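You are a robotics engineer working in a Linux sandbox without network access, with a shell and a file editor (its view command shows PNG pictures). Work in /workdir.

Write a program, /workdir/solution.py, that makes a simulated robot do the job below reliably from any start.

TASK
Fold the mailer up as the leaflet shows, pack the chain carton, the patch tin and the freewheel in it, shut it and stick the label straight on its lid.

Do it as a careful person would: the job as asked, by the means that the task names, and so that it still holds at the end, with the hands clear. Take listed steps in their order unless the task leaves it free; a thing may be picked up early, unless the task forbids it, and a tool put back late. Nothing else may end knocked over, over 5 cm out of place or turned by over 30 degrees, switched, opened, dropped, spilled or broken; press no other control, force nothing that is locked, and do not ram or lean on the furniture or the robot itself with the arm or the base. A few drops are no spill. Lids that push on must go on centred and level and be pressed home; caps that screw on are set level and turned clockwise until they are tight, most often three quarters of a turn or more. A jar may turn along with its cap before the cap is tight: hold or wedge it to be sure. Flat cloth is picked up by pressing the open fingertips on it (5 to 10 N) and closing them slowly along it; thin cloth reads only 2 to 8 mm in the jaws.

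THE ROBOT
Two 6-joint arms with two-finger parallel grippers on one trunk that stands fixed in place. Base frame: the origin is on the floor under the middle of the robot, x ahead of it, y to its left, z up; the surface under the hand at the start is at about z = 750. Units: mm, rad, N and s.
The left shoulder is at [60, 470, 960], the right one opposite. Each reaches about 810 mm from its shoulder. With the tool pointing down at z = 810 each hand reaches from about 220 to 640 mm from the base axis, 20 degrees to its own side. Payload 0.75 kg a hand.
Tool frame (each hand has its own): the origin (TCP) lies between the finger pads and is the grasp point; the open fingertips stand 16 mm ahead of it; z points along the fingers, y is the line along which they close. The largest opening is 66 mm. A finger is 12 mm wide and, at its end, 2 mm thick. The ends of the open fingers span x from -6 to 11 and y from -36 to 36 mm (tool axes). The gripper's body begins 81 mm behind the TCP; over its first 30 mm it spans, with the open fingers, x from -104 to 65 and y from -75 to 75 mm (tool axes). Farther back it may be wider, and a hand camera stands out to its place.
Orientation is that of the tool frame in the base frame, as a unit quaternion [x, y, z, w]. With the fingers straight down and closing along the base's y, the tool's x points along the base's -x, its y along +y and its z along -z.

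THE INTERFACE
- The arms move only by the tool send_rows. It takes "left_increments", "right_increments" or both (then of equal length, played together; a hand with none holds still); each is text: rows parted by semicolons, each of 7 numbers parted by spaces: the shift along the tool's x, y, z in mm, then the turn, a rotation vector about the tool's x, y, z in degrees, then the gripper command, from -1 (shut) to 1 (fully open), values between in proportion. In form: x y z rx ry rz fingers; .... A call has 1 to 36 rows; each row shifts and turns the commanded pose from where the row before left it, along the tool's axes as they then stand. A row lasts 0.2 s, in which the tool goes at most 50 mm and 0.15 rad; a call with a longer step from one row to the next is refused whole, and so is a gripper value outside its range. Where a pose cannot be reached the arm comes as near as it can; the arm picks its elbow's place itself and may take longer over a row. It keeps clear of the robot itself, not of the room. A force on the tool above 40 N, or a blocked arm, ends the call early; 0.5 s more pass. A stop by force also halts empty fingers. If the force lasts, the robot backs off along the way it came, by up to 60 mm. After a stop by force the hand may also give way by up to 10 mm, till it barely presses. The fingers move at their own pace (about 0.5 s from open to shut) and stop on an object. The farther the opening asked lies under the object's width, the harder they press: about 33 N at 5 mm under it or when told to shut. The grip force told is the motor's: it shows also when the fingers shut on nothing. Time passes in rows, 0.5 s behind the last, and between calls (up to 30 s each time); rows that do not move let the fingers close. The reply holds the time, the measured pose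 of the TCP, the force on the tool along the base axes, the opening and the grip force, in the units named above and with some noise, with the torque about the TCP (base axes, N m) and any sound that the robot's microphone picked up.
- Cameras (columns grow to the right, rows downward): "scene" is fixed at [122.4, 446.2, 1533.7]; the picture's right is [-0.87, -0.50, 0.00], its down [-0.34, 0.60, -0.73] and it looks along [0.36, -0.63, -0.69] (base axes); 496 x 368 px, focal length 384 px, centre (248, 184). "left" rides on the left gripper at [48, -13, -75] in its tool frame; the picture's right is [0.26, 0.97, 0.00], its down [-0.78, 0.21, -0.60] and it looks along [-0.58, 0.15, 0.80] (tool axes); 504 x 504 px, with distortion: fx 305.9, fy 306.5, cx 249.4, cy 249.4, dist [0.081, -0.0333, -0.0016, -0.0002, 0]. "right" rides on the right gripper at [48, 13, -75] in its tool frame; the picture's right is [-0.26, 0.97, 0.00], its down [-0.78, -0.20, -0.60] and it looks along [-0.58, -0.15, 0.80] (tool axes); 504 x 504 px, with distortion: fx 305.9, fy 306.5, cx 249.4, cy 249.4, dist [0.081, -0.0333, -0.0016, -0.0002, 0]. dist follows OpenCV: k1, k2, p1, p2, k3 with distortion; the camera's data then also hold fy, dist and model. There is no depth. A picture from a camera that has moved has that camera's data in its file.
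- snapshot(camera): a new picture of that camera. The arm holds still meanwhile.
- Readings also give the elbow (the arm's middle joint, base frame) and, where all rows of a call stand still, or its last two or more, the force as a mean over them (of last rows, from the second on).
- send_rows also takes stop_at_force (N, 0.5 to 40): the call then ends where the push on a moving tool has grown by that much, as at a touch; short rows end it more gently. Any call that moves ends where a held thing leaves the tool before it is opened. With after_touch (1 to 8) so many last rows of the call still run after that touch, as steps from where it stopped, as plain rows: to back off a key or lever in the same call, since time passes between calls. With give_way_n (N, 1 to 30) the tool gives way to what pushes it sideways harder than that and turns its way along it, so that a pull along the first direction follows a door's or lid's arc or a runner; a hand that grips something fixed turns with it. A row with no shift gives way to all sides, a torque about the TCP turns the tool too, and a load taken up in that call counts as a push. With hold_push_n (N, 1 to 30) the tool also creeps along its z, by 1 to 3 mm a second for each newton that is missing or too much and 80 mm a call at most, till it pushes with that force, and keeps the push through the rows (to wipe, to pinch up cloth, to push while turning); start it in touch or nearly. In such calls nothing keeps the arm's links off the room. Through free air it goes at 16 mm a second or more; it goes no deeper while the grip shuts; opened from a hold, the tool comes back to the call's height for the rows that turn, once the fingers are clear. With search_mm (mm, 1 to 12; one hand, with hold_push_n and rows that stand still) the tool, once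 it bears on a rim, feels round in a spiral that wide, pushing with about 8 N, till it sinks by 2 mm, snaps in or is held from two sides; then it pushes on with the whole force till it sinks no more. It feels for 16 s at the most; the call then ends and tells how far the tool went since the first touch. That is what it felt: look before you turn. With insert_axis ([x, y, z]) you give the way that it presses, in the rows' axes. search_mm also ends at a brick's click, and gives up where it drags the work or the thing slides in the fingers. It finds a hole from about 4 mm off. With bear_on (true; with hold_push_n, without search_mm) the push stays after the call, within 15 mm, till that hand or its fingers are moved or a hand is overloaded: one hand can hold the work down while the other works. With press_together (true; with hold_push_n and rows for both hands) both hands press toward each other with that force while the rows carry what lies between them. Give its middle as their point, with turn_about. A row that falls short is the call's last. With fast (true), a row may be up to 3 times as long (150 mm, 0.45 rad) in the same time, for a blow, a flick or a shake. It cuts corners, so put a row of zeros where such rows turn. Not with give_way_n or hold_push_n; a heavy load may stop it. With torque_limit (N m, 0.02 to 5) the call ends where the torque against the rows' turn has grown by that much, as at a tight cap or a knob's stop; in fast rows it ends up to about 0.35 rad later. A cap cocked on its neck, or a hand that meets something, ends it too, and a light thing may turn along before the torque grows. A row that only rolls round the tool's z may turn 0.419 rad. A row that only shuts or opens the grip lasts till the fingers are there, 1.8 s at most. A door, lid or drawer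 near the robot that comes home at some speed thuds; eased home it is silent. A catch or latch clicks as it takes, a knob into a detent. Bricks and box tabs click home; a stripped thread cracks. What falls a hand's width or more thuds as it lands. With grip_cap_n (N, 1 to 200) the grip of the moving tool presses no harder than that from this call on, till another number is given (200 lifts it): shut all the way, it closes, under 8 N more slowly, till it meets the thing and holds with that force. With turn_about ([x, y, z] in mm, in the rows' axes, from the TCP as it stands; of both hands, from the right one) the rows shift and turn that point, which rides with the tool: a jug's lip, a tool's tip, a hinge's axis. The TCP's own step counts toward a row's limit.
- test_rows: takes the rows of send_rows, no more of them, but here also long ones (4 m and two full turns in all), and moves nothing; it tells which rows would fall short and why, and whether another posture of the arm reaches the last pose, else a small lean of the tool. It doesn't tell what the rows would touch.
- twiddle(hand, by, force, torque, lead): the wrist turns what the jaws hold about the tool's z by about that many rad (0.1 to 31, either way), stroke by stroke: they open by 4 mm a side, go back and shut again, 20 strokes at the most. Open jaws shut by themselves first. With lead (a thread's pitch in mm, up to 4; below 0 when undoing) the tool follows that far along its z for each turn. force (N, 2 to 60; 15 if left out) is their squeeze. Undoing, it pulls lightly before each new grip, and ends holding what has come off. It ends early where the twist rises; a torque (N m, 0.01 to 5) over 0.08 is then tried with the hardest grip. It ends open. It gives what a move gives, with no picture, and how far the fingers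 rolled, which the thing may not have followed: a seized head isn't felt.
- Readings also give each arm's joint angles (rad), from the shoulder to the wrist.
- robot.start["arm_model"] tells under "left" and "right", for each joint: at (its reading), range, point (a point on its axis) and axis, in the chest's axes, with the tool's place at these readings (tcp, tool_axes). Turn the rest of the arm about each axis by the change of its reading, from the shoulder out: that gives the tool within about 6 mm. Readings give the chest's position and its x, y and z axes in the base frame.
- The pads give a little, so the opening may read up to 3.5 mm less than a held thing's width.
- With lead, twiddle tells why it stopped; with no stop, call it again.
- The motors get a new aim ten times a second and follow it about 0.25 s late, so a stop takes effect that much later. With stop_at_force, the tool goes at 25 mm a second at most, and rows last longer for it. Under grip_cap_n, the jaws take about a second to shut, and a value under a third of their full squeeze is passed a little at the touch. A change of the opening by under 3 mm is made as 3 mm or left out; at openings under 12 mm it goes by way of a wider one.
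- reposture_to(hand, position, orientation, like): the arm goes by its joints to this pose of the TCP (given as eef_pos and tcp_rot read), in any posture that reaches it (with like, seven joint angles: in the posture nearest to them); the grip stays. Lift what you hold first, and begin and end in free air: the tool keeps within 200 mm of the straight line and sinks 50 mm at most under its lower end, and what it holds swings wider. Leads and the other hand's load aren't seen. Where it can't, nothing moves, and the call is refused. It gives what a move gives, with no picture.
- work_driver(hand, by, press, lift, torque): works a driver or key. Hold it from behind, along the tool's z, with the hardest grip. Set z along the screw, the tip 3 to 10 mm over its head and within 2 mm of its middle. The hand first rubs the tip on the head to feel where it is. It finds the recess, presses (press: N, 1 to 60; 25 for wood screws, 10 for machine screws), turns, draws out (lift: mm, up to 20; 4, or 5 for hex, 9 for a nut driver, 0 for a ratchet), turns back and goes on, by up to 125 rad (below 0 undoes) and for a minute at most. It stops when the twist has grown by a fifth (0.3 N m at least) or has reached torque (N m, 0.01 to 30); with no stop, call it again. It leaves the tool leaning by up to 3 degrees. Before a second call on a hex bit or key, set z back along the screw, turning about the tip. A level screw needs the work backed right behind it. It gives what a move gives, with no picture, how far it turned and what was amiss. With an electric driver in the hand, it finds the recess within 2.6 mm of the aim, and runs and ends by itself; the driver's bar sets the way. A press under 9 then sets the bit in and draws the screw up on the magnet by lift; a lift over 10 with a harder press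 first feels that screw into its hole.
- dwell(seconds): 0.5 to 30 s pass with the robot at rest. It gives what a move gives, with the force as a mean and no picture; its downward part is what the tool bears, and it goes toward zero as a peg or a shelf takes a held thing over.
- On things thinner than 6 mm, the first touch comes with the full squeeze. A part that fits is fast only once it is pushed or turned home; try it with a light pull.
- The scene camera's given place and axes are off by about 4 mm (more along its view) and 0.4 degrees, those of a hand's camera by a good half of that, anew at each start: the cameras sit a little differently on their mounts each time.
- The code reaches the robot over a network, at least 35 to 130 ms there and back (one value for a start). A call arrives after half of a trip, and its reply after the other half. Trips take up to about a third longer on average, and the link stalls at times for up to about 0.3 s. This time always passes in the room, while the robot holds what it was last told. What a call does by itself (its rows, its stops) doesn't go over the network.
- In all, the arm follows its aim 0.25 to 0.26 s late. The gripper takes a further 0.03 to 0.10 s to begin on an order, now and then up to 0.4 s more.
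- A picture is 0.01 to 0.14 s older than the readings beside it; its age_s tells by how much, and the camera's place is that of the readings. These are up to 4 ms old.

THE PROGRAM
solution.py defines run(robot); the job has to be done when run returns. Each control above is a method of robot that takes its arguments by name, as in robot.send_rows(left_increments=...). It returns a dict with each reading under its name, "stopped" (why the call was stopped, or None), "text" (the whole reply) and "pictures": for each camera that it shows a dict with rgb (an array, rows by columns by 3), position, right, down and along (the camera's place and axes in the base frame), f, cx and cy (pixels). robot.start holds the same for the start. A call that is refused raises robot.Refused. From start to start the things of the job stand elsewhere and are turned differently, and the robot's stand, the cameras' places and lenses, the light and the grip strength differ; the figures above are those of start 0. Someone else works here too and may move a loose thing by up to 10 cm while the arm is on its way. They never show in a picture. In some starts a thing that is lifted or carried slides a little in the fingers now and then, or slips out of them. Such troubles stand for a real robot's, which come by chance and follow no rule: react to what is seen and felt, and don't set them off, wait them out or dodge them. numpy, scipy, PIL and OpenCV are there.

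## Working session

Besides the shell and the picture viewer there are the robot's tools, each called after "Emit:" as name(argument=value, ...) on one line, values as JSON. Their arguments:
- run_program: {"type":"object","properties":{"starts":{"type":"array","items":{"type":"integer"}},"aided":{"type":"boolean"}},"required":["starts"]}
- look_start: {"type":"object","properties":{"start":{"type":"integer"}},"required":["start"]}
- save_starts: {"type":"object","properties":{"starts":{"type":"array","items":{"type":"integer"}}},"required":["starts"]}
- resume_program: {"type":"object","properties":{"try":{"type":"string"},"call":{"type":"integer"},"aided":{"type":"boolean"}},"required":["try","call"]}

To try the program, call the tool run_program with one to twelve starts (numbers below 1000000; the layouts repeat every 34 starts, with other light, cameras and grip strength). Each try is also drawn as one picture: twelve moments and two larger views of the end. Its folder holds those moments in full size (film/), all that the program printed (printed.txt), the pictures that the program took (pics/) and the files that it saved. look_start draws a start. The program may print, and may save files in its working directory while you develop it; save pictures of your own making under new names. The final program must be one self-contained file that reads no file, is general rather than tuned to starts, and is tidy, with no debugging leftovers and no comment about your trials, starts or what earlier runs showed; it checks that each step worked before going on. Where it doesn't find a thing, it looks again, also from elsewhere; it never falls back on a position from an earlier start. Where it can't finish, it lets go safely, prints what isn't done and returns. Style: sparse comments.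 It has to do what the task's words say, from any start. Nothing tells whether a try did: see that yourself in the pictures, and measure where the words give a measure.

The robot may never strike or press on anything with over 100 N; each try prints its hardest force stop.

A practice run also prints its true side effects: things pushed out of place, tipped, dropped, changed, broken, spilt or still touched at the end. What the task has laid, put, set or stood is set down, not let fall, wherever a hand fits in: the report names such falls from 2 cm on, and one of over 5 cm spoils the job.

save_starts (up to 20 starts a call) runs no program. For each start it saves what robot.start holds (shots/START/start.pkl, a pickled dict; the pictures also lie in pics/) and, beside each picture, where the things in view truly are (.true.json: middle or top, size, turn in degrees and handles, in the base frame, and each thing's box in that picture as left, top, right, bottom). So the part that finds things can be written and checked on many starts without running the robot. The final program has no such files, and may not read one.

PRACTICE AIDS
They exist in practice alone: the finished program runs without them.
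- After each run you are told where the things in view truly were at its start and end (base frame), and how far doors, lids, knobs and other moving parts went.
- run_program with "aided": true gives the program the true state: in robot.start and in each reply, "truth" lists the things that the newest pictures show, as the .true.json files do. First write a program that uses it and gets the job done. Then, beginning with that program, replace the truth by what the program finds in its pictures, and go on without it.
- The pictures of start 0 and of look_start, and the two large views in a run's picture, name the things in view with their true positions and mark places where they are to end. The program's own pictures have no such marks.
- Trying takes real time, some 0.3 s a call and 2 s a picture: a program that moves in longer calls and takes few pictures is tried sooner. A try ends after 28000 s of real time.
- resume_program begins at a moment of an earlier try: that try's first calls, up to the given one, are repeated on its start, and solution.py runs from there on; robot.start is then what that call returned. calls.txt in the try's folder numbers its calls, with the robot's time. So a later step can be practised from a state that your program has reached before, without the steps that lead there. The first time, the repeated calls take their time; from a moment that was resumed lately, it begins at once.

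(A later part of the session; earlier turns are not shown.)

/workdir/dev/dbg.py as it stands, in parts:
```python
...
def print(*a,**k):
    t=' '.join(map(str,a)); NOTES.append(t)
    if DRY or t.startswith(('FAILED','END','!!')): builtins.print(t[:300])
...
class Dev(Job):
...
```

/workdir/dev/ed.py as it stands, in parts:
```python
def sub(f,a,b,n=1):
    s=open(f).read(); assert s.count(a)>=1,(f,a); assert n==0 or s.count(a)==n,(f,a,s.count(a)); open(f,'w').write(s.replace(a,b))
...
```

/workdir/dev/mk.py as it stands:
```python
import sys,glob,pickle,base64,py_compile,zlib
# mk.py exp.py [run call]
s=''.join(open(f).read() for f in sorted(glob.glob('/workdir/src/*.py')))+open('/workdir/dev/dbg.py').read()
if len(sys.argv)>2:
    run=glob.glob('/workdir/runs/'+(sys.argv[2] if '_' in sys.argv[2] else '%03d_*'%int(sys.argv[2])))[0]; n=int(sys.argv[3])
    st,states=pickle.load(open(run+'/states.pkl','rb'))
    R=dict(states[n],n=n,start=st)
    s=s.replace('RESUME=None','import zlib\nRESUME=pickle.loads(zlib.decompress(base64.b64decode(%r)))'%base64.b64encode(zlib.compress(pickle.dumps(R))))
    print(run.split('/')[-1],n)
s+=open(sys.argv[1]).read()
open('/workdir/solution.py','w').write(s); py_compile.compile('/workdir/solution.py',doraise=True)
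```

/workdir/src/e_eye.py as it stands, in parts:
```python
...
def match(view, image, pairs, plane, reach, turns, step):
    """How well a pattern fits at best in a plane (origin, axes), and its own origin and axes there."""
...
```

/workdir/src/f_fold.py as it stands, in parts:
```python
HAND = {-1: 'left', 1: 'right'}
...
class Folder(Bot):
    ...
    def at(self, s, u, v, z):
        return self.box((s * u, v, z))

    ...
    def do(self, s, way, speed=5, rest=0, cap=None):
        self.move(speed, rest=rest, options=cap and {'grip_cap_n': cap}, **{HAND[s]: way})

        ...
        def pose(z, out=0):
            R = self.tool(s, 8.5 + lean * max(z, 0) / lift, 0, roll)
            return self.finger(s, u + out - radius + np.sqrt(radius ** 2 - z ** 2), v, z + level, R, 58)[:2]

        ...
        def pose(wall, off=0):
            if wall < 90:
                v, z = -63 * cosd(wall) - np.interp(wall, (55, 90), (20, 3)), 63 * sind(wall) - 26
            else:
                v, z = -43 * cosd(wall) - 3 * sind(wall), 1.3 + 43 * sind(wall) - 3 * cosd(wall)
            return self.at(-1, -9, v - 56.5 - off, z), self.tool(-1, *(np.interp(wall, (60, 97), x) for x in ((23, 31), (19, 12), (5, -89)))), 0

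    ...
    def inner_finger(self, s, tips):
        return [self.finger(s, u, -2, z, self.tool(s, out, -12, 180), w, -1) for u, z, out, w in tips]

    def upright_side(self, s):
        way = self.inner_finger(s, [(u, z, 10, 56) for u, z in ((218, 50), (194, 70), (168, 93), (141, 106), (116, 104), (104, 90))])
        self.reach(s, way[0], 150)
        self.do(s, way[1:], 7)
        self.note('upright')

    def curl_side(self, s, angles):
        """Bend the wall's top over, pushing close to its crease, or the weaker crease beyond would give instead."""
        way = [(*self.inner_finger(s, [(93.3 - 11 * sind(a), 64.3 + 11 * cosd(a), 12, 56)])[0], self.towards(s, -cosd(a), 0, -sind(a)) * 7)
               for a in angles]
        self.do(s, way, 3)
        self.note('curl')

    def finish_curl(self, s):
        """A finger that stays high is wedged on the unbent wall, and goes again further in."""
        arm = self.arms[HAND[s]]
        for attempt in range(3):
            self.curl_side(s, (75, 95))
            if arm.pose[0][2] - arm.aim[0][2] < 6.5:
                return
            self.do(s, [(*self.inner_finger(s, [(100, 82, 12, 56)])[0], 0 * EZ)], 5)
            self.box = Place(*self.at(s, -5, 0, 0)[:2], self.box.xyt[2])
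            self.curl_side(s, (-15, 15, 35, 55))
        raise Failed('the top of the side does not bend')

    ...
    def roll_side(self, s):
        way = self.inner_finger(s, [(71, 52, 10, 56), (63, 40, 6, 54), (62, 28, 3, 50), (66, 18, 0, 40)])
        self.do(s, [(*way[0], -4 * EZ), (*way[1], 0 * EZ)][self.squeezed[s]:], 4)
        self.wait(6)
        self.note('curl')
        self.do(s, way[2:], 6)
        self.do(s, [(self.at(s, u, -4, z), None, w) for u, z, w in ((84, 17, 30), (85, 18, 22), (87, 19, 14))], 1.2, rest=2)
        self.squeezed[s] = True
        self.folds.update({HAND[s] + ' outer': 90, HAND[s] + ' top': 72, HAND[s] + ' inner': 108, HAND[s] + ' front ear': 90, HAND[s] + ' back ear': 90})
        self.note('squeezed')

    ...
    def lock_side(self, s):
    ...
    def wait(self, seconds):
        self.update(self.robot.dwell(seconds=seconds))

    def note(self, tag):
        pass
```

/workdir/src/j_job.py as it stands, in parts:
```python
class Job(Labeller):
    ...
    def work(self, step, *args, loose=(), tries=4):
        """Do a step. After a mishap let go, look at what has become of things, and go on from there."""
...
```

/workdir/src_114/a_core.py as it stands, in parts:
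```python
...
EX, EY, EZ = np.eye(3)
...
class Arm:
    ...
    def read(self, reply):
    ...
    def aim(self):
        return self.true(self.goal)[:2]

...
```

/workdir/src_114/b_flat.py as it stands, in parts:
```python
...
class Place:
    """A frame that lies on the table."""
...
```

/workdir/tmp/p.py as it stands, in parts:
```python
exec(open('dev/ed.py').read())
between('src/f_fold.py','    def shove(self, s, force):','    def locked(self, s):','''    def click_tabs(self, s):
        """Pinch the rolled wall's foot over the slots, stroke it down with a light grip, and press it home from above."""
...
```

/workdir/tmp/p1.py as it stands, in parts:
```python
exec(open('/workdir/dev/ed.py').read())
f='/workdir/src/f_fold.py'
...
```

Emit:
resume_program(try="114_start198", call=243, aided=true)

```text
start 198: the program ran to its end; ended at 2388 s after 576 calls; force stops 1, the hardest at 40 N; side effects: spares box left back ear is still touched; picture: runs/116_start198/film.png
truly, at the start (base frame, mm): mailer middle [322.0, -151.0, 751.0], turned -88.0 degrees; chain carton middle [511.0, 102.0, 759.0], turned -170.0 degrees; mailer inside top [326.0, -150.0, 753.0], turned -88.0 degrees; patch tin middle [308.0, 213.0, 758.0], turned 15.0 degrees; freewheel middle [404.0, 311.0, 758.0], turned -5.0 degrees; label middle [433.0, -515.0, 825.0], turned -71.0 degrees; mailer right back ear middle [412.0, -263.0, 751.0], turned to 0.0 degrees (shut 90.0, open 0.0); mailer right outer wall middle [326.0, -276.0, 751.0], turned to -0.0 degrees (shut 90.0, open 0.0); mailer right wall top middle [327.0, -310.0, 751.0], turned to 0.0 degrees (shut 90.0, open 0.0); mailer right lid wing middle [500.0, -250.0, 751.0], turned to 0.0 degrees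 (shut 90.0, open 0.0); mailer back wall middle [410.0, -148.0, 751.0], turned to -0.0 degrees (shut 90.0, open 0.0); mailer right inner wall middle [328.0, -345.0, 751.0], turned to 0.0 degrees (shut 90.0, open 0.0); mailer lid middle [496.0, -145.0, 751.0], turned to -0.0 degrees (shut 90.0, open 0.0); mailer right front ear middle [239.0, -268.0, 751.0], turned to -0.0 degrees (shut 90.0, open 0.0); mailer front wall middle [234.0, -153.0, 751.0], turned to 0.0 degrees (shut 90.0, open 0.0); mailer tuck flap middle [579.0, -142.0, 751.0], turned to -0.0 degrees (shut 90.0, open 0.0)
truly, at the end (base frame, mm): mailer middle [329.0, -27.0, 752.0], turned -92.0 degrees; chain carton middle [508.0, 267.0, 759.0], turned -89.0 degrees; mailer inside top [333.0, -27.0, 753.0], turned -92.0 degrees; patch tin middle [595.0, 298.0, 758.0], turned -1.0 degrees; freewheel middle [404.0, 311.0, 758.0], turned -5.0 degrees; label middle [433.0, -515.0, 825.0], turned -71.0 degrees; mailer left back ear middle [362.0, 64.0, 781.0], turned to 85.5 degrees (shut 90.0, open 0.0); mailer left front ear middle [301.0, 67.0, 781.0], turned to 83.0 degrees (shut 90.0, open 0.0); mailer left outer wall middle [333.0, 98.0, 752.0], turned to 0.1 degrees (shut 90.0, open 0.0); mailer right front ear middle [296.0, -115.0, 781.0], turned to 91.4 degrees (shut 90.0, open 0.0); mailer right lid wing middle [378.0, -133.0, 870.0], turned to 0.0 degrees (shut 90.0, open 0.0); mailer right inner wall middle [325.0, -171.0, 798.0], turned to 32.0 degrees (shut 90.0, open 0.0); mailer left wall top middle [334.0, 133.0, 752.0], turned to 0.2 degrees (shut 90.0, open 0.0); mailer right back ear middle [357.0, -112.0, 781.0], turned to 101.6 degrees (shut 90.0, open 0.0); mailer left lid wing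 middle [383.0, 77.0, 870.0], turned to 0.1 degrees (shut 90.0, open 0.0); mailer right outer wall middle [326.0, -151.0, 758.0], turned to 10.4 degrees (shut 90.0, open 0.0)
truly, parts that move: mailer right back ear turns from 90 (shut) to 0 (open) degrees: 0 at the start, 0 to 106.9 on the way, 101.6 at the end; mailer right outer wall turns from 90 (shut) to 0 (open) degrees: -0 at the start, -1.3 to 91 on the way, 10.4 at the end; mailer right wall top turns from 90 (shut) to 0 (open) degrees: 0 at the start, 0 to 145.2 on the way, 71.1 at the end; mailer right lid wing turns from 90 (shut) to 0 (open) degrees: 0 at the start, -1.3 to 0.1 on the way, 0 at the end; mailer back wall turns from 90 (shut) to 0 (open) degrees: -0 at the start, -0 to 92.5 on the way, 92.4 at the end; mailer right inner wall turns from 90 (shut) to 0 (open) degrees: 0 at the start, 0 to 69 on the way, 32 at the end; mailer lid turns from 90 (shut) to 0 (open) degrees: -0 at the start, -0.4 to -0 on the way, -0.1 at the end; mailer right front ear turns from 90 (shut) to 0 (open) degrees: -0 at the start, -0 to 106.6 on the way, 91.4 at the end
!! 402 roll_right_side (): the tabs do not click
!! 515 roll_right_side (): the tabs do not click
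!! 667 roll_right_side (): the tabs do not click
!! 819 roll_right_side (): the tabs do not click
FAILED 819 the tabs do not click ['work', 'roll_right_side', 'lock_side']
END 819 2388.0 [329 -27 752 y-92 t0] LBE86 LFE83 RBE102 RFE91 RIW32 ROW10
```

```bash
cd /workdir && head -48 runs/116_start198/notes.txt | cut -c1-170
```

```text
254 == t707 v4 s0.13 err [-17.5  -6.5  -1. ] LB-6 RT-43 RI-8 | [329 -32 790 y-71 t43] LBE90 LFE89 RBE102 RFE91 RIW14 ROW51 RWT47 stops so far: 1, the hardest at 40 N
262 == t749 v2 s0.17 err [-1.5 -1.5 -0.5] RT-43 RI-8 | [315 -40 751 y-71 t0] BW42 FW85 LBE90 LFE89 RIW14 RWT46 stops so far: 1, the hardest at 40 N
278 == t801 v2 s0.14 err [-1.1 -0.6 -0.2] RF+16 RO+13 RT-48 RI-8 | [333 -21 751 y-83 t0] LBE90 RBE102 RFE77 RIW14 ROW37 RWT52 stops so far: 1, the hardest at 40 N
278 centred r [233.8 -16.4 164.9] e[ 1.5 -3.9  3.9] F[ 1 -3  2] w65 [333 -21 751 y-83 t0] LBE90 RBE102 RFE77 RIW14 ROW37 RWT52 stops so far: 1, the hardest at 40 N
294 == t839 v2 s0.15 err [-2.1 -0.6 -1.4] RF+17 RO+34 RT-48 RI-7 | [342 -27 752 y-86 t0] RBE102 RFE76 RIW13 ROW16 RWT52 stops so far: 1, the hardest at 40 N
294 centred r [226.8  -4.5 166. ] e[ 0.6 -1.6  5. ] F[ 1 -1  2] w65 [342 -27 752 y-86 t0] RBE102 RFE76 RIW13 ROW16 RWT52 stops so far: 1, the hardest at 40 N
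298 pinched l [-93.   57.   49.5] e[-1.8  2.5  2. ] F[-2  0  6] w2 [344 -24 751 y-87 t0] BW42 FW84 LBE90 LFE89 RBE102 RFE77 ROW16 RWT51 stops so far: 1, the hardest at 40
299 turned l [-94.   23.1  33.3] e[-2.7  1.2  1.3] F[-1 -1  6] w2 [344 -24 751 y-86 t0] BW87 FW84 LBE89 LFE89 RBE102 RFE77 ROW16 stops so far: 1, the hardest at 40 N
300 stop l [-95.   20.4  29.1] e[-3.8  0.6 -0.4] F[ 4  3 19] w2 [344 -24 751 y-86 t0] BW92 FW84 LBE88 LFE89 RBE102 RFE77 ROW16 stops so far: 1, the hardest at 40 N
301 eased l [-97.1  20.9  31.5] e[-2.1 -2.1 -0.7] F[2 1 0] w2 [343 -24 751 y-86 t0] BW89 FW84 LBE86 LFE88 RBE102 RFE77 ROW16 stops so far: 1, the hardest at 40 N
308 == t875 v2 s0.13 err [-4.6 -8.6 -1.4] F+6 RI-7 | [346 -22 753 y-85 t1] BW87 FW84 LBE87 LFE88 RIW13 stops so far: 1, the hardest at 40 N
310 upright r [133.3  -1.   85. ] e[ 1.7  0.5 -0.2] F[ 6 -5  3] w56 [346 -22 753 y-85 t2] LBE87 LFE88 RFE77 RIW13 ROW16 RWT52 stops so far: 1, the hardest at 40 N
312 curl r [109.7  -2.3  63.1] e[-2.  -0.9 -1.7] F[ 6 -5  3] w56 [346 -21 751 y-85 t0] LBE88 LFE88 RBE102 RFE77 RIW17 ROW22 RWT74 stops so far: 1, the hardest at 40 N
314 curl r [112.5  -1.7  52.6] e[ 2.8 -0.3 -5. ] F[ 3 -3  3] w56 [346 -22 751 y-85 t0] LBE88 LFE88 RBE102 RFE77 RIW19 ROW14 RWT82 stops so far: 1, the hardest at 40 N
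316 curl r [91.8  2.5 37.6] e[1.9 4.2 0.4] F[ 6 -3  2] w53 [347 -22 752 y-85 t0] LBE89 LFE88 RBE102 RFE95 RIW23 ROW14 RWT122 stops so far: 1, the hardest at 40 N
318 squeezed r [86.1  1.1 22.2] e[-0.9  5.1  3.2] F[-10   5  -2] w15 [345 -24 752 y-86 t0] LBE88 LFE88 RBE102 RFE98 RIW29 RWT139 stops so far: 1, the hardest at 40 N
   tab u88.6 z19.4
319 low r [86.3  1.7 20.5] e[-1.7  5.7  6.5] F[-6  5  2] w2 [345 -26 752 y-86 t0] LBE87 LFE88 RBE102 RFE92 RIW47 RWT108 stops so far: 1, the hardest at 40 N
   tab u96.0 z34.6
320 low r [88.2  0.3 15. ] e[0.2 4.3 5. ] F[ 2 -2  7] w2 [342 -30 752 y-86 t0] LBE86 LFE85 RBE102 RFE94 RIW44 RWT113 stops so far: 1, the hardest at 40 N
   tab u94.3 z32.4
323 push r [89.3  0.9 21.9] e[1.3 4.9 3.9] F[-2  2 18] w2 [340 -27 752 y-87 t0] LBE88 LFE87 RBE107 RFE90 RIW27 ROW12 RWT81 stops so far: 1, the hardest at 40 N
   tab u122.8 z77.1
324 low r [91.3 -1.1 11.3] e[ 3.3  2.9 -2.7] F[ 3 -3  4] w2 [341 -26 752 y-87 t0] LBE89 LFE87 RBE102 RFE87 RIW24 ROW11 RWT74 stops so far: 1, the hardest at 40 N
   tab u133.5 z80.9
325 low r [89.5 -0.4 11. ] e[1.4 3.6 1. ] F[ 4 -3  6] w2 [341 -26 752 y-87 t0] LBE89 LFE87 RBE102 RFE88 RIW24 ROW11 RWT74 stops so far: 1, the hardest at 40 N
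   tab u133.5 z80.9
328 push r [88.6  0.8 20.9] e[0.6 4.8 2.9] F[-1  1 17] w2 [342 -26 752 y-87 t0] LBE88 LFE87 RBE102 RFE90 RIW24 ROW11 RWT74 stops so far: 1, the hardest at 40 N
   tab u133.5 z80.9
329 low r [91.9 -0.4 12.4] e[ 3.9  3.6 -1.6] F[ 0 -2  2] w2 [342 -26 752 y-87 t0] LBE88 LFE87 RBE102 RFE86 RIW24 ROW11 RWT74 stops so far: 1, the hardest at 40 N
   tab u134.5 z81.1
330 low r [90.4  0.5 11.4] e[2.4 4.5 1.4] F[-1  0  6] w2 [342 -26 752 y-86 t0] LBE88 LFE87 RBE102 RFE88 RIW24 ROW11 RWT74 stops so far: 1, the hardest at 40 N
   tab u134.4 z81.2
333 push r [89.9 -0.5 15.8] e[ 1.9  3.5 -2.2] F[-7  4 16] w3 [342 -26 751 y-86 t0] LBE88 LFE87 RBE102 RFE89 RIW24 ROW12 RWT74 stops so far: 1, the hardest at 40 N
   tab u134.0 z81.4
334 low r [91.3 -2.  14.7] e[3.3 2.  0.7] F[ 2 -3  4] w2 [342 -27 752 y-86 t0] LBE88 LFE87 RBE102 RFE87 RIW24 ROW11 RWT74 stops so far: 1, the hardest at 40 N
   tab u134.6 z81.3
335 low r [91.2 -3.4  8.9] e[ 3.2  0.6 -1.1] F[ 4 -4  3] w2 [342 -27 752 y-86 t0] LBE88 LFE87 RBE102 RFE88 RIW24 ROW12 RWT74 stops so far: 1, the hardest at 40 N
   tab u134.5 z81.4
338 push r [88.9  0.8 20.9] e[0.9 4.9 2.9] F[-4  2 18] w2 [342 -26 751 y-86 t0] LBE88 LFE87 RBE102 RFE90 RIW24 ROW12 RWT74 stops so far: 1, the hardest at 40 N
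   tab u134.3 z81.5
341 push r [101.5 -13.5  41.9] e[ 13.5  -9.5 -26.1] F[0 1 3] w0 [342 -26 752 y-86 t0] LBE88 LFE87 RBE102 RFE90 RIW24 ROW12 RWT74 stops so far: 1, the hardest at 40 N
   tab u134.3 z81.5
344 regained r [75.3  5.2 42.9] e[-0.1  3.9 -1.2] F[ 9 -6  2] w39 [342 -25 751 y-87 t0] LBE89 LFE87 RBE102 RFE102 RIW35 ROW15 RWT115 stops so far: 1, the hardest at 40 N
346 curl r [91.   0.5 36.5] e[ 1.2  2.2 -0.7] F[-5  4 -3] w54 [342 -25 751 y-87 t0] LBE89 LFE87 RBE102 RFE91 RIW35 ROW5 RWT112 stops so far: 1, the hardest at 40 N
348 squeezed r [86.3 -1.3 18.6] e[-0.7  2.7 -0.4] F[-10   6  -4] w14 [341 -26 752 y-87 t0] LBE89 LFE87 RBE101 RFE98 RIW46 RWT127 stops so far: 1, the hardest at 40 N
   tab u88.7 z14.6
349 low r [86.3  1.2 18.5] e[-1.7  5.2  4.5] F[-7  3  5] w2 [342 -26 751 y-87 t0] LBE88 LFE87 RBE92 RFE92 RIW53 RWT109 stops so far: 1, the hardest at 40 N
```

View /workdir/runs/116_start198/film.png

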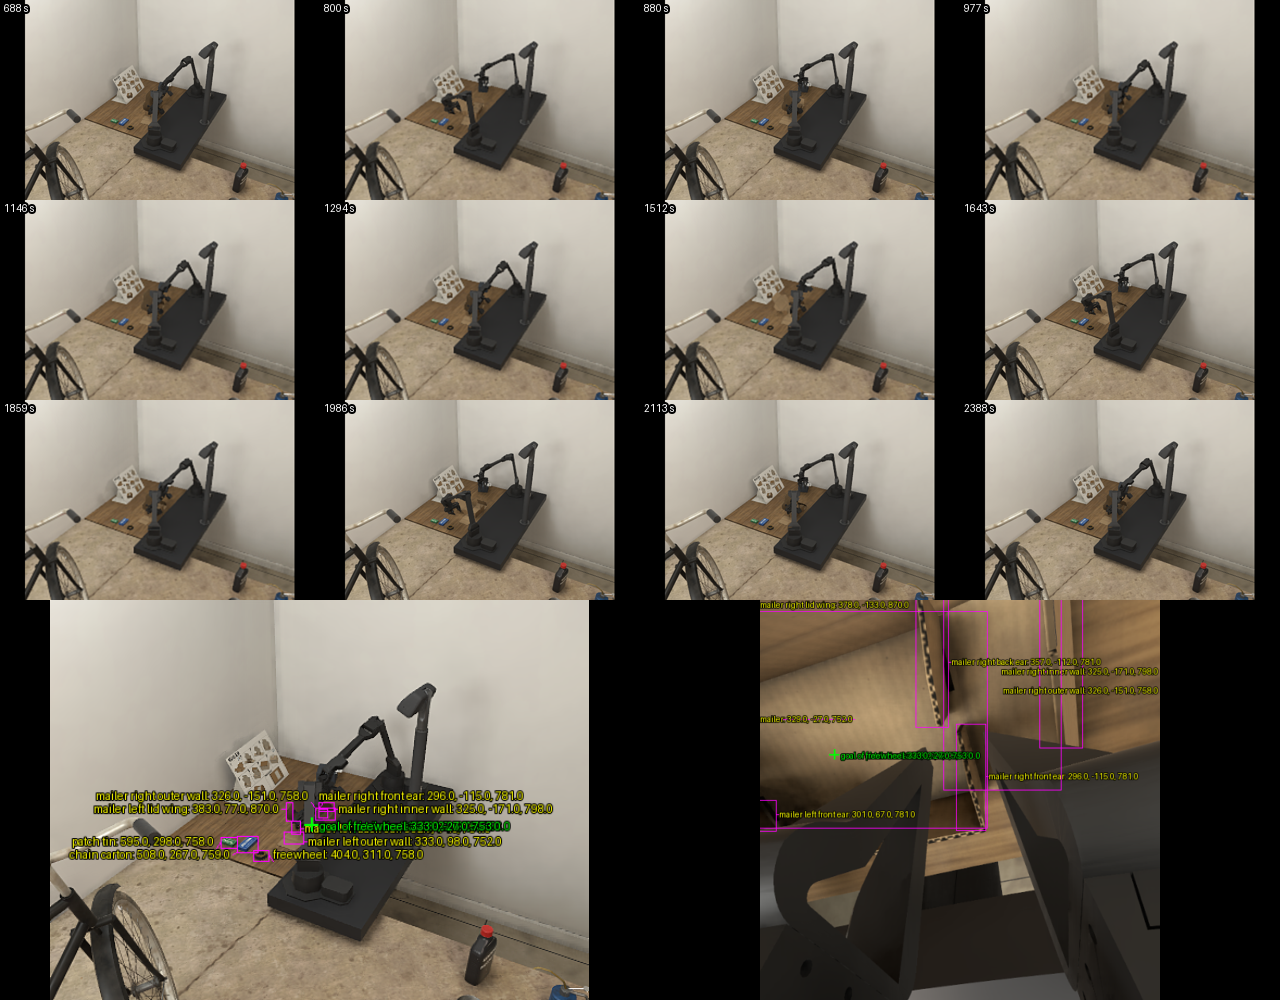

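```bash
cd /workdir && cat > dev/e66.py <<'EOF'
@guarded
def run(b,robot,V):
    loose=['right outer','back','left back ear']
    up=b.upright_side
    def bad(s):
        b.box=Place(*b.at(s,7,0,0)[:2],b.box.xyt[2]); up(s)
    b.upright_side=bad
    del b.upright_side
    Dev.upright_side=lambda self,s:(setattr(self,'box',Place(*self.at(s,7,0,0)[:2],self.box.xyt[2])),Job.upright_side(self,s))
    b.work(b.roll_right_side,loose=loose,tries=1)
    b.work(b.lift_side,-1,loose=['left outer','left inner'],tries=1)
    b.clicks=0
    b.work(b.roll_left_side,loose=['left outer'],tries=1)
EOF
python dev/mk.py dev/e66.py 114_start198 228
```

```text
114_start198 228
```

Emit:
resume_program(try="114_start198", call=228, aided=true)

```text
start 198: the program ran to its end; ended at 692 s after 16 calls; force stops 1, the hardest at 40 N; side effects: spares box left front ear is still touched; spares box left back ear is still touched; spares box right inner is still touched; picture: runs/117_start198/film.png
truly, at the start (base frame, mm): mailer middle [322.0, -151.0, 751.0], turned -88.0 degrees; chain carton middle [511.0, 102.0, 759.0], turned -170.0 degrees; mailer inside top [326.0, -150.0, 753.0], turned -88.0 degrees; patch tin middle [308.0, 213.0, 758.0], turned 15.0 degrees; freewheel middle [404.0, 311.0, 758.0], turned -5.0 degrees; label middle [433.0, -515.0, 825.0], turned -71.0 degrees; mailer right back ear middle [412.0, -263.0, 751.0], turned to 0.0 degrees (shut 90.0, open 0.0); mailer right outer wall middle [326.0, -276.0, 751.0], turned to -0.0 degrees (shut 90.0, open 0.0); mailer right wall top middle [327.0, -310.0, 751.0], turned to 0.0 degrees (shut 90.0, open 0.0); mailer right lid wing middle [500.0, -250.0, 751.0], turned to 0.0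 degrees (shut 90.0, open 0.0); mailer back wall middle [410.0, -148.0, 751.0], turned to -0.0 degrees (shut 90.0, open 0.0); mailer right inner wall middle [328.0, -345.0, 751.0], turned to 0.0 degrees (shut 90.0, open 0.0); mailer lid middle [496.0, -145.0, 751.0], turned to -0.0 degrees (shut 90.0, open 0.0); mailer right front ear middle [239.0, -268.0, 751.0], turned to -0.0 degrees (shut 90.0, open 0.0); mailer front wall middle [234.0, -153.0, 751.0], turned to 0.0 degrees (shut 90.0, open 0.0); mailer tuck flap middle [579.0, -142.0, 751.0], turned to -0.0 degrees (shut 90.0, open 0.0)
truly, at the end (base frame, mm): mailer middle [348.0, -16.0, 751.0], turned -87.0 degrees; chain carton middle [508.0, 267.0, 759.0], turned -89.0 degrees; mailer inside top [352.0, -16.0, 753.0], turned -87.0 degrees; patch tin middle [595.0, 298.0, 758.0], turned -1.0 degrees; freewheel middle [404.0, 311.0, 758.0], turned -5.0 degrees; mailer left back ear middle [375.0, 72.0, 781.0], turned to 97.6 degrees (shut 90.0, open 0.0); mailer right wall top middle [352.0, -108.0, 818.0], turned to 8.6 degrees (shut 90.0, open 0.0); mailer left front ear middle [311.0, 69.0, 783.0], turned to 97.1 degrees (shut 90.0, open 0.0); mailer right outer wall middle [352.0, -109.0, 783.0], turned to 91.0 degrees (shut 90.0, open 0.0); mailer left outer wall middle [342.0, 109.0, 752.0], turned to 0.4 degrees (shut 90.0, open 0.0); mailer right inner wall middle [351.0, -95.0, 850.0], turned to 13.0 degrees (shut 90.0, open 0.0); mailer right back ear middle [384.0, -95.0, 781.0], turned to 111.4 degrees (shut 90.0, open 0.0); mailer right lid wing middle [410.0, -119.0, 870.0], turned to -1.3 degrees (shut 90.0, open 0.0); mailer left wall top middle [341.0, 143.0, 752.0], turned to -0.0 degrees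 (shut 90.0, open 0.0); mailer left lid wing middle [400.0, 91.0, 870.0], turned to 0.5 degrees (shut 90.0, open 0.0); mailer back wall middle [404.0, -14.0, 783.0], turned to 90.5 degrees (shut 90.0, open 0.0)
truly, parts that move: mailer right back ear turns from 90 (shut) to 0 (open) degrees: 0 at the start, -0.1 to 172 on the way, 111.4 at the end; mailer right outer wall turns from 90 (shut) to 0 (open) degrees: -0 at the start, -0.1 to 91 on the way, 91 at the end; mailer right wall top turns from 90 (shut) to 0 (open) degrees: 0 at the start, -1.2 to 13.4 on the way, 8.6 at the end; mailer right lid wing turns from 90 (shut) to 0 (open) degrees: 0 at the start, -8.5 to 0.4 on the way, -1.3 at the end; mailer back wall turns from 90 (shut) to 0 (open) degrees: -0 at the start, -0.1 to 92.5 on the way, 90.5 at the end; mailer right inner wall turns from 90 (shut) to 0 (open) degrees: 0 at the start, -0.1 to 33.3 on the way, 13 at the end; mailer lid turns from 90 (shut) to 0 (open) degrees: -0 at the start, -0.2 to -0 on the way, -0.2 at the end; mailer right front ear turns from 90 (shut) to 0 (open) degrees: -0 at the start, -62 to 153.4 on the way, 110.5 at the end
!! 244 roll_right_side (): stopped in row 8 (right hand): the force on the tool passed its limit at 40 N (the readings are from after the stop); the commanded pose is now the measured one
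FAILED 244 stopped in row 8 (right hand): the force on the tool passed its limit at 40 N (the readings are from after the stop); the commanded pose is now the measured one ['work', 'roll_right_side', 'lock_side']
END 244 692.3 [348 -16 751 y-87 t0] LBE98 LFE97 RBE112 RFE110 RIW13 ROW91 RWT9
```

```bash
cd /workdir && cat runs/117_start198/notes.txt | cut -c1-170 | head -20; grep -h " curl " runs/11[04]_*/notes.txt | awk '{print}' | cut -c1-75 | grep -v "w5[56] \[" | head -0; cat > tmp/t2.py <<'EOF'
import glob,re
for f in sorted(glob.glob('/workdir/runs/11[04]_*/notes.txt')):
    out=[]
    for l in open(f):
        m=re.match(r'(\d+) curl (\w) \[(.*?)\] e\[(.*?)\] F\[(.*?)\] w(\d+)',l)
        if m:
            e=[float(x) for x in m.group(4).split()]; F=m.group(5).split(); t=re.search(m.group(2).upper()+r'WT(\d+)',l)
            out.append('%s(%+.0f,%+.0f F%s,%s T%s)'%(m.group(2),e[0],e[2],F[0],F[2],t.group(1) if t else '?'))
    print(f.split('/')[-2][-3:],' '.join(out[:7]))
EOF
python tmp/t2.py
```

```text
230 pinched l [-92.7  68.6  47.4] e[-1.5  0.4  1.5] F[-12  -8   6] w2 [341 -37 751 y-84 t0] BW25 FW88 LBE89 LFE90 RBE100 RFE87 ROW48 
231 turned l [-93.2  31.9  42.3] e[-2. -0.  2.] F[-1  0  9] w2 [341 -37 751 y-84 t0] BW72 FW88 LBE88 LFE90 RBE100 RFE87 ROW48 
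232 stop l [-93.2  18.5  27.5] e[-2.  -2.3 -2.9] F[ 4  3 19] w2 [341 -37 751 y-84 t0] BW92 FW88 LBE89 LFE90 RBE100 RFE87 ROW48 
233 eased l [-93.8  19.9  29.2] e[-0.5 -1.  -1.5] F[1 0 0] w2 [341 -37 751 y-84 t0] BW89 FW88 LBE88 LFE89 RBE100 RFE87 ROW48 
237 == t671 v1 s0.23 err [-1.5 -2.  -0.5] RI-7 | [341 -37 752 y-84 t0] BW88 FW88 LBE89 LFE89 RIW13 
239 upright r [132.5  -1.9  84. ] e[ 0.9 -0.4 -1.2] F[ 6 -6  2] w56 [339 -36 752 y-85 t1] LBE90 LFE89 RFE88 RIW19 ROW76 RWT5 
241 curl r [112.   -2.7  61.9] e[ 0.3 -1.3 -2.9] F[ 9 -6  4] w55 [338 -34 751 y-85 t0] LBE90 LFE89 RBE100 RFE90 RIW14 RLW-8 ROW90 
243 curl r [112.1  -1.9  55.9] e[ 2.3 -0.5 -1.7] F[ 4 -4 10] w55 [338 -33 751 y-85 t0] LBE91 LFE89 RBE100 RFE97 RIW13 ROW91 RWT3 
!! 244 roll_right_side (): stopped in row 8 (right hand): the force on the tool passed its limit at 40 N (the readings are from after the stop); the commanded pose is now
FAILED 244 stopped in row 8 (right hand): the force on the tool passed its limit at 40 N (the readings are from after the stop); the commanded pose is now the measured on
END 244 692.3 [348 -16 751 y-87 t0] LBE98 LFE97 RBE112 RFE110 RIW13 ROW91 RWT9
122 r(-4,+3 F6,9 T54) r(-3,+4 F-1,13 T90) r(-3,+4 F2,4 T89) l(+2,+0 F-2,8 T92) l(+2,+2 F-5,4 T98)
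123 r(-3,+3 F8,7 T57) r(-1,+3 F1,10 T96) r(-2,+4 F4,3 T98) l(+3,-0 F0,9 T?) l(+3,+3 F-5,2 T?)
124 r(-4,+6 F10,13 T30) r(-3,+2 F-2,9 T91) r(-3,+4 F3,4 T98) l(+3,+2 F0,9 T98) l(+3,+4 F-4,4 T98)
125 r(-3,+2 F8,9 T49) r(-2,+2 F1,11 T89) r(-4,+3 F2,4 T98) l(+1,+0 F-3,9 T98) l(+3,+5 F-4,4 T99)
126 r(-5,+5 F6,9 T38) r(-5,+3 F-2,10 T83) r(-3,+4 F4,3 T91) l(+2,-0 F-4,10 T88) l(+2,+3 F-4,2 T98)
127 r(-4,+5 F7,12 T32) r(-3,+4 F-2,13 T87) r(-2,+4 F2,4 T98) l(+3,+2 F0,9 T89) l(+3,+5 F-4,4 T99)
128 r(-2,+4 F7,9 T44) r(-1,+2 F0,9 T88) r(-1,+4 F4,3 T97) l(+3,+2 F-1,9 T92) l(+4,+4 F-4,4 T98)
129 r(-4,+6 F10,14 T31) r(-2,+1 F-2,9 T88) r(-2,+3 F4,4 T98) l(+2,+0 F0,11 T98) l(+3,+2 F-4,4 T99)
130 r(-3,+7 F11,14 T30) r(-2,+2 F-1,10 T90) r(-2,+3 F3,4 T98) l(-0,-1 F-4,7 T?) l(+1,+3 F-6,3 T?)
131 r(+2,+4 F15,15 T14) r(+0,+11 F9,23 T14) r(-2,+5 F1,4 T98) l(+2,+1 F-2,8 T95) l(+4,+5 F-4,4 T99)
142 
154 r(-3,+8 F10,13 T28) r(-1,+2 F3,9 T88) r(-2,+4 F3,4 T98) l(+4,+2 F1,8 T91) l(+4,+5 F-5,3 T98)
170 
171 r(-2,+5 F10,11 T28) r(-1,+0 F-2,9 T80) r(-1,+2 F3,4 T94) l(+1,-0 F-2,8 T89) l(+2,+4 F-5,3 T98)
172 r(-3,+6 F12,13 T34) r(-2,+0 F1,6 T93) r(-3,+1 F4,4 T98) l(+4,+1 F-1,9 T91) l(+4,+3 F-3,4 T98)
173 r(-3,+5 F11,14 T32) r(-2,+0 F-2,8 T81) r(-3,+3 F4,3 T98) l(+1,-0 F0,6 T88) l(+3,+2 F-5,3 T98)
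174 r(-1,+7 F14,18 T28) r(-2,+2 F-2,12 T94) r(-2,+4 F3,4 T99) l(+1,+2 F0,8 T74) l(+2,+4 F-5,3 T90)
175 r(-4,+6 F9,12 T47) r(-3,+3 F3,11 T90) r(-3,+2 F4,4 T98) l(+1,+1 F-2,10 T98) l(+2,+4 F-3,4 T98)
177 r(-3,+6 F11,12 T38) r(-2,+1 F3,11 T92) r(-2,+2 F5,4 T98) l(+1,-0 F0,9 T98) l(+3,+5 F-5,4 T99)
178 r(-3,+7 F12,15 T24) r(-2,+1 F-1,10 T89) r(-3,+4 F4,4 T98) l(-0,-0 F-1,8 T98) l(+2,+4 F-5,4 T98)
179 
180 r(-3,+3 F8,8 T42) r(-3,+2 F1,11 T81) r(-2,+3 F3,4 T96) l(+4,+1 F-2,10 T98) l(+3,+4 F-5,4 T98)
194 r(-2,+6 F12,14 T15) r(-1,+1 F-1,10 T80) r(-2,+0 F5,4 T98) l(+1,-0 F-3,9 T98) l(+2,+4 F-4,4 T98)
198 r(+2,+2 F17,13 T5) r(+0,+9 F11,24 T8)
```

```bash
cd /workdir && cat > tmp/ed1.py <<'EOF'
exec(open('/workdir/dev/ed.py').read())
sub('f_fold.py','''        """A finger that stays high is wedged on the unbent wall, and goes again further in."""
        arm = self.arms[HAND[s]]
        for attempt in range(3):
            self.curl_side(s, (75, 95))
            if arm.pose[0][2] - arm.aim[0][2] < 6.5:
                return
            self.do(s, [(*self.inner_finger(s, [(100, 82, 12, 56)])[0], 0 * EZ)], 5)
''','''        """A finger that lags is stuck on the unbent wall, and goes again further in."""
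        arm = self.arms[HAND[s]]
        inside, beside, above = self.inner_finger(s, [(71, 52, 10, 56), (96, 70, 12, 56), (100, 82, 12, 56)])
        for attempt in range(3):
            self.curl_side(s, (75, 95))
            if arm.pose[0][2] - arm.aim[0][2] < 7:
                self.do(s, [(*inside, -4 * EZ)], 4, rest=1)
                self.note('inside')
                if np.linalg.norm(arm.pose[0] - arm.aim[0]) < 9:
                    return
            self.do(s, [(*beside, 0 * EZ), above], 5)
''')
sub('f_fold.py','''        way = self.inner_finger(s, [(71, 52, 10, 56), (63, 40, 6, 54), (62, 28, 3, 50), (66, 18, 0, 40)])
        self.do(s, [(*way[0], -4 * EZ), (*way[1], 0 * EZ)][self.squeezed[s]:], 4)
        self.wait(6)
        self.note('curl')
        self.do(s, way[2:], 6)
''','''        way = self.inner_finger(s, [(63, 40, 6, 54), (62, 28, 3, 50), (66, 18, 0, 40)])
        self.do(s, [(*way[0], 0 * EZ)], 4)
        self.wait(6)
        self.note('curl')
        self.do(s, way[1:], 6)
''')
EOF
cat dev/ed.py; python tmp/ed1.py && python dev/mk.py dev/e66.py 114_start198 228
```

```text
def sub(f,a,b,n=1):
    s=open(f).read(); assert s.count(a)>=1,(f,a); assert n==0 or s.count(a)==n,(f,a,s.count(a)); open(f,'w').write(s.replace(a,b))
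def between(f,a,b,new):
    s=open(f).read(); i=s.index(a); j=s.index(b,i) if b else len(s); open(f,'w').write(s[:i]+new+s[j:])Traceback (most recent call last):
  File "/workdir/tmp/ed1.py", line 2, in <module>
    sub('f_fold.py','''        """A finger that stays high is wedged on the unbent wall, and goes again further in."""
    ~~~^^^^^^^^^^^^^^^^^^^^^^^^^^^^^^^^^^^^^^^^^^^^^^^^^^^^^^^^^^^^^^^^^^^^^^^^^^^^^^^^^^^^^^^^^^^^^^^^^^^^^^^^^^^^^^^
            arm = self.arms[HAND[s]]
            ^^^^^^^^^^^^^^^^^^^^^^^^
    ...<15 lines>...
                self.do(s, [(*beside, 0 * EZ), above], 5)
                ^^^^^^^^^^^^^^^^^^^^^^^^^^^^^^^^^^^^^^^^^
    ''')
    ^^^^
  File "<string>", line 2, in sub
FileNotFoundError: [Errno 2] No such file or directory: 'f_fold.py'
```

Emit:
resume_program(try="114_start198", call=228, aided=true)

```text
start 198: the program ran to its end; ended at 698 s after 19 calls; force stops 1, the hardest at 40 N; side effects: spares box left front ear is still touched; spares box left back ear is still touched; spares box right inner is still touched; picture: runs/118_start198/film.png
truly, at the start (base frame, mm): mailer middle [322.0, -151.0, 751.0], turned -88.0 degrees; chain carton middle [511.0, 102.0, 759.0], turned -170.0 degrees; mailer inside top [326.0, -150.0, 753.0], turned -88.0 degrees; patch tin middle [308.0, 213.0, 758.0], turned 15.0 degrees; freewheel middle [404.0, 311.0, 758.0], turned -5.0 degrees; label middle [433.0, -515.0, 825.0], turned -71.0 degrees; mailer right back ear middle [412.0, -263.0, 751.0], turned to 0.0 degrees (shut 90.0, open 0.0); mailer right outer wall middle [326.0, -276.0, 751.0], turned to -0.0 degrees (shut 90.0, open 0.0); mailer right wall top middle [327.0, -310.0, 751.0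], turned to 0.0 degrees (shut 90.0, open 0.0); mailer right lid wing middle [500.0, -250.0, 751.0], turned to 0.0 degrees (shut 90.0, open 0.0); mailer back wall middle [410.0, -148.0, 751.0], turned to -0.0 degrees (shut 90.0, open 0.0); mailer right inner wall middle [328.0, -345.0, 751.0], turned to 0.0 degrees (shut 90.0, open 0.0); mailer lid middle [496.0, -145.0, 751.0], turned to -0.0 degrees (shut 90.0, open 0.0); mailer right front ear middle [239.0, -268.0, 751.0], turned to -0.0 degrees (shut 90.0, open 0.0); mailer front wall middle [234.0, -153.0, 751.0], turned to 0.0 degrees (shut 90.0, open 0.0); mailer tuck flap middle [579.0, -142.0, 751.0], turned to -0.0 degrees (shut 90.0, open 0.0)
truly, at the end (base frame, mm): mailer middle [344.0, -14.0, 751.0], turned -89.0 degrees; chain carton middle [508.0, 267.0, 759.0], turned -89.0 degrees; patch tin middle [595.0, 298.0, 758.0], turned -1.0 degrees; freewheel middle [404.0, 311.0, 758.0], turned -5.0 degrees; mailer left back ear middle [374.0, 73.0, 782.0], turned to 99.3 degrees (shut 90.0, open 0.0); mailer right wall top middle [346.0, -106.0, 818.0], turned to 7.6 degrees (shut 90.0, open 0.0); mailer left front ear middle [309.0, 71.0, 783.0], turned to 99.1 degrees (shut 90.0, open 0.0); mailer right outer wall middle [346.0, -107.0, 783.0], turned to 91.0 degrees (shut 90.0, open 0.0); mailer left outer wall middle [341.0, 111.0, 752.0], turned to 0.2 degrees (shut 90.0, open 0.0); mailer right inner wall middle [346.0, -94.0, 850.0], turned to 13.0 degrees (shut 90.0, open 0.0); mailer right back ear middle [380.0, -93.0, 782.0], turned to 112.9 degrees (shut 90.0, open 0.0); mailer right lid wing middle [406.0, -118.0, 870.0], turned to -1.4 degrees (shut 90.0, open 0.0); mailer left wall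 top middle [341.0, 146.0, 752.0], turned to -0.1 degrees (shut 90.0, open 0.0); mailer back wall middle [401.0, -13.0, 783.0], turned to 89.4 degrees (shut 90.0, open 0.0); mailer left lid wing middle [400.0, 93.0, 870.0], turned to 0.5 degrees (shut 90.0, open 0.0); mailer front wall middle [286.0, -15.0, 783.0], turned to 87.5 degrees (shut 90.0, open 0.0)
truly, parts that move: mailer right back ear turns from 90 (shut) to 0 (open) degrees: 0 at the start, 0 to 113 on the way, 112.9 at the end; mailer right outer wall turns from 90 (shut) to 0 (open) degrees: -0 at the start, -0 to 91 on the way, 91 at the end; mailer right wall top turns from 90 (shut) to 0 (open) degrees: 0 at the start, 0 to 7.7 on the way, 7.6 at the end; mailer right lid wing turns from 90 (shut) to 0 (open) degrees: 0 at the start, -8.6 to 0.3 on the way, -1.4 at the end; mailer back wall turns from 90 (shut) to 0 (open) degrees: -0 at the start, -0 to 92.4 on the way, 89.4 at the end; mailer right inner wall turns from 90 (shut) to 0 (open) degrees: 0 at the start, 0 to 18.4 on the way, 13 at the end; mailer lid turns from 90 (shut) to 0 (open) degrees: -0 at the start, -0.3 to -0 on the way, -0.2 at the end; mailer right front ear turns from 90 (shut) to 0 (open) degrees: -0 at the start, -0 to 112 on the way, 112 at the end
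!! 247 roll_right_side (): stopped in row 8 (right hand): the force on the tool passed its limit at 40 N (the readings are from after the stop); the commanded pose is now the measured one
FAILED 247 stopped in row 8 (right hand): the force on the tool passed its limit at 40 N (the readings are from after the stop); the commanded pose is now the measured one ['work', 'roll_right_side', 'lock_side']
END 247 698.1 [344 -14 751 y-89 t0] LBE99 LFE99 RBE113 RFE112 RIW13 ROW91 RWT8
```

```bash
cd /workdir/src && python ../tmp/ed1.py && cd .. && python dev/mk.py dev/e66.py 114_start198 228 && grep -E "curl|upright" runs/118_start198/notes.txt | cut -c1-150
```

```text
114_start198 228
239 upright r [133.5  -1.4  83.2] e[ 1.9  0.1 -1.9] F[ 6 -7  2] w56 [339 -36 752 y-84 t1] LBE88 LFE88 RFE88 RIW18 ROW76 RWT4 
241 curl r [110.6  -2.   66.2] e[-1.1 -0.6  1.4] F[ 14 -12  13] w55 [338 -34 751 y-84 t0] LBE89 LFE88 RBE100 RFE90 RIW13 RLW-9 ROW90 
243 curl r [108.9   0.3  66.2] e[-0.8  1.7  8.6] F[  8 -10  22] w56 [340 -32 751 y-84 t0] LBE90 LFE88 RBE100 RFE98 RIW13 ROW91 RWT5 
245 curl r [112.4  -3.3  60.3] e[ 0.7 -1.9 -4.5] F[ 9 -6  4] w55 [335 -30 752 y-88 t0] LBE94 LFE92 RBE100 RFE95 RIW14 ROW91 RWT2 
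246 curl r [114.4  -3.1  53.3] e[ 4.6 -1.8 -4.2] F[ 4 -3  6] w56 [334 -30 752 y-88 t0] LBE93 LFE91 RBE100 RFE94 RIW13 ROW90 RWT2 
```

```bash
cd /workdir && cat > dev/e66.py <<'EOF'
ERR=-7
@guarded
def run(b,robot,V):
    loose=['right outer','back','left back ear']
    Dev.upright_side=lambda self,s:(setattr(self,'box',Place(*self.at(s,ERR,0,0)[:2],self.box.xyt[2])),Job.upright_side(self,s))
    Dev.lock_side=lambda self,s:(setattr(self,'box',Place(*self.at(s,-ERR,0,0)[:2],self.box.xyt[2])),Job.lock_side(self,s))
    b.work(b.roll_right_side,loose=loose,tries=1)
    b.work(b.lift_side,-1,loose=['left outer','left inner'],tries=1)
    b.clicks=0
    b.work(b.roll_left_side,loose=['left outer'],tries=1)
EOF
python dev/mk.py dev/e66.py 114_start198 228
```

```text
114_start198 228
```

Emit:
resume_program(try="114_start198", call=228, aided=true)

```text
start 198: the program ran to its end; ended at 845 s after 70 calls; force stops 0; side effects: spares box right side is still touched; spares box right inner is still touched; picture: runs/119_start198/film.png
truly, at the start (base frame, mm): mailer middle [322.0, -151.0, 751.0], turned -88.0 degrees; chain carton middle [511.0, 102.0, 759.0], turned -170.0 degrees; mailer inside top [326.0, -150.0, 753.0], turned -88.0 degrees; patch tin middle [308.0, 213.0, 758.0], turned 15.0 degrees; freewheel middle [404.0, 311.0, 758.0], turned -5.0 degrees; label middle [433.0, -515.0, 825.0], turned -71.0 degrees; mailer right back ear middle [412.0, -263.0, 751.0], turned to 0.0 degrees (shut 90.0, open 0.0); mailer right outer wall middle [326.0, -276.0, 751.0], turned to -0.0 degrees (shut 90.0, open 0.0); mailer right wall top middle [327.0, -310.0, 751.0], turned to 0.0 degrees (shut 90.0, open 0.0); mailer right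 lid wing middle [500.0, -250.0, 751.0], turned to 0.0 degrees (shut 90.0, open 0.0); mailer back wall middle [410.0, -148.0, 751.0], turned to -0.0 degrees (shut 90.0, open 0.0); mailer right inner wall middle [328.0, -345.0, 751.0], turned to 0.0 degrees (shut 90.0, open 0.0); mailer lid middle [496.0, -145.0, 751.0], turned to -0.0 degrees (shut 90.0, open 0.0); mailer right front ear middle [239.0, -268.0, 751.0], turned to -0.0 degrees (shut 90.0, open 0.0); mailer front wall middle [234.0, -153.0, 751.0], turned to 0.0 degrees (shut 90.0, open 0.0); mailer tuck flap middle [579.0, -142.0, 751.0], turned to -0.0 degrees (shut 90.0, open 0.0)
truly, at the end (base frame, mm): mailer middle [343.0, -39.0, 751.0], turned -85.0 degrees; chain carton middle [508.0, 267.0, 759.0], turned -89.0 degrees; mailer inside top [347.0, -39.0, 753.0], turned -85.0 degrees; patch tin middle [595.0, 298.0, 758.0], turned -1.0 degrees; freewheel middle [404.0, 311.0, 758.0], turned -5.0 degrees; label middle [433.0, -515.0, 825.0], turned -71.0 degrees; mailer right front ear middle [320.0, -132.0, 782.0], turned to 89.5 degrees (shut 90.0, open 0.0); mailer right inner wall middle [351.0, -125.0, 784.0], turned to 91.7 degrees (shut 90.0, open 0.0); mailer right outer wall middle [352.0, -132.0, 783.0], turned to 89.8 degrees (shut 90.0, open 0.0); mailer right wall top middle [352.0, -128.0, 815.0], turned to 88.7 degrees (shut 90.0, open 0.0); mailer right back ear middle [383.0, -126.0, 782.0], turned to 89.5 degrees (shut 90.0, open 0.0); mailer front wall middle [286.0, -44.0, 783.0], turned to 89.3 degrees (shut 90.0, open 0.0); mailer right lid wing middle [412.0, -138.0, 870.0], turned to -1.2 degrees (shut 90.0, open 0.0); mailer back wall middle [400.0, -34.0, 783.0], turned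 to 89.3 degrees (shut 90.0, open 0.0); mailer lid middle [402.0, -33.0, 869.0], turned to -1.0 degrees (shut 90.0, open 0.0); mailer left wall top middle [335.0, 51.0, 814.0], turned to 91.0 degrees (shut 90.0, open 0.0)
truly, parts that move: mailer right back ear turns from 90 (shut) to 0 (open) degrees: 0 at the start, 0 to 99.5 on the way, 89.5 at the end; mailer right outer wall turns from 90 (shut) to 0 (open) degrees: -0 at the start, -0 to 90.4 on the way, 89.8 at the end; mailer right wall top turns from 90 (shut) to 0 (open) degrees: 0 at the start, 0 to 98.2 on the way, 88.7 at the end; mailer right lid wing turns from 90 (shut) to 0 (open) degrees: 0 at the start, -4.9 to 0.3 on the way, -1.2 at the end; mailer back wall turns from 90 (shut) to 0 (open) degrees: -0 at the start, -0 to 92.4 on the way, 89.3 at the end; mailer right inner wall turns from 90 (shut) to 0 (open) degrees: 0 at the start, 0 to 109 on the way, 91.7 at the end; mailer lid turns from 90 (shut) to 0 (open) degrees: -0 at the start, -1.2 to -0 on the way, -1 at the end; mailer right front ear turns from 90 (shut) to 0 (open) degrees: -0 at the start, -0 to 90.1 on the way, 89.5 at the end
END 298 844.8 [343 -39 751 y-85 t0] BW89 FW89 LIW88 RBE90 RFE90 RIW92 ROW90 RWT89
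```

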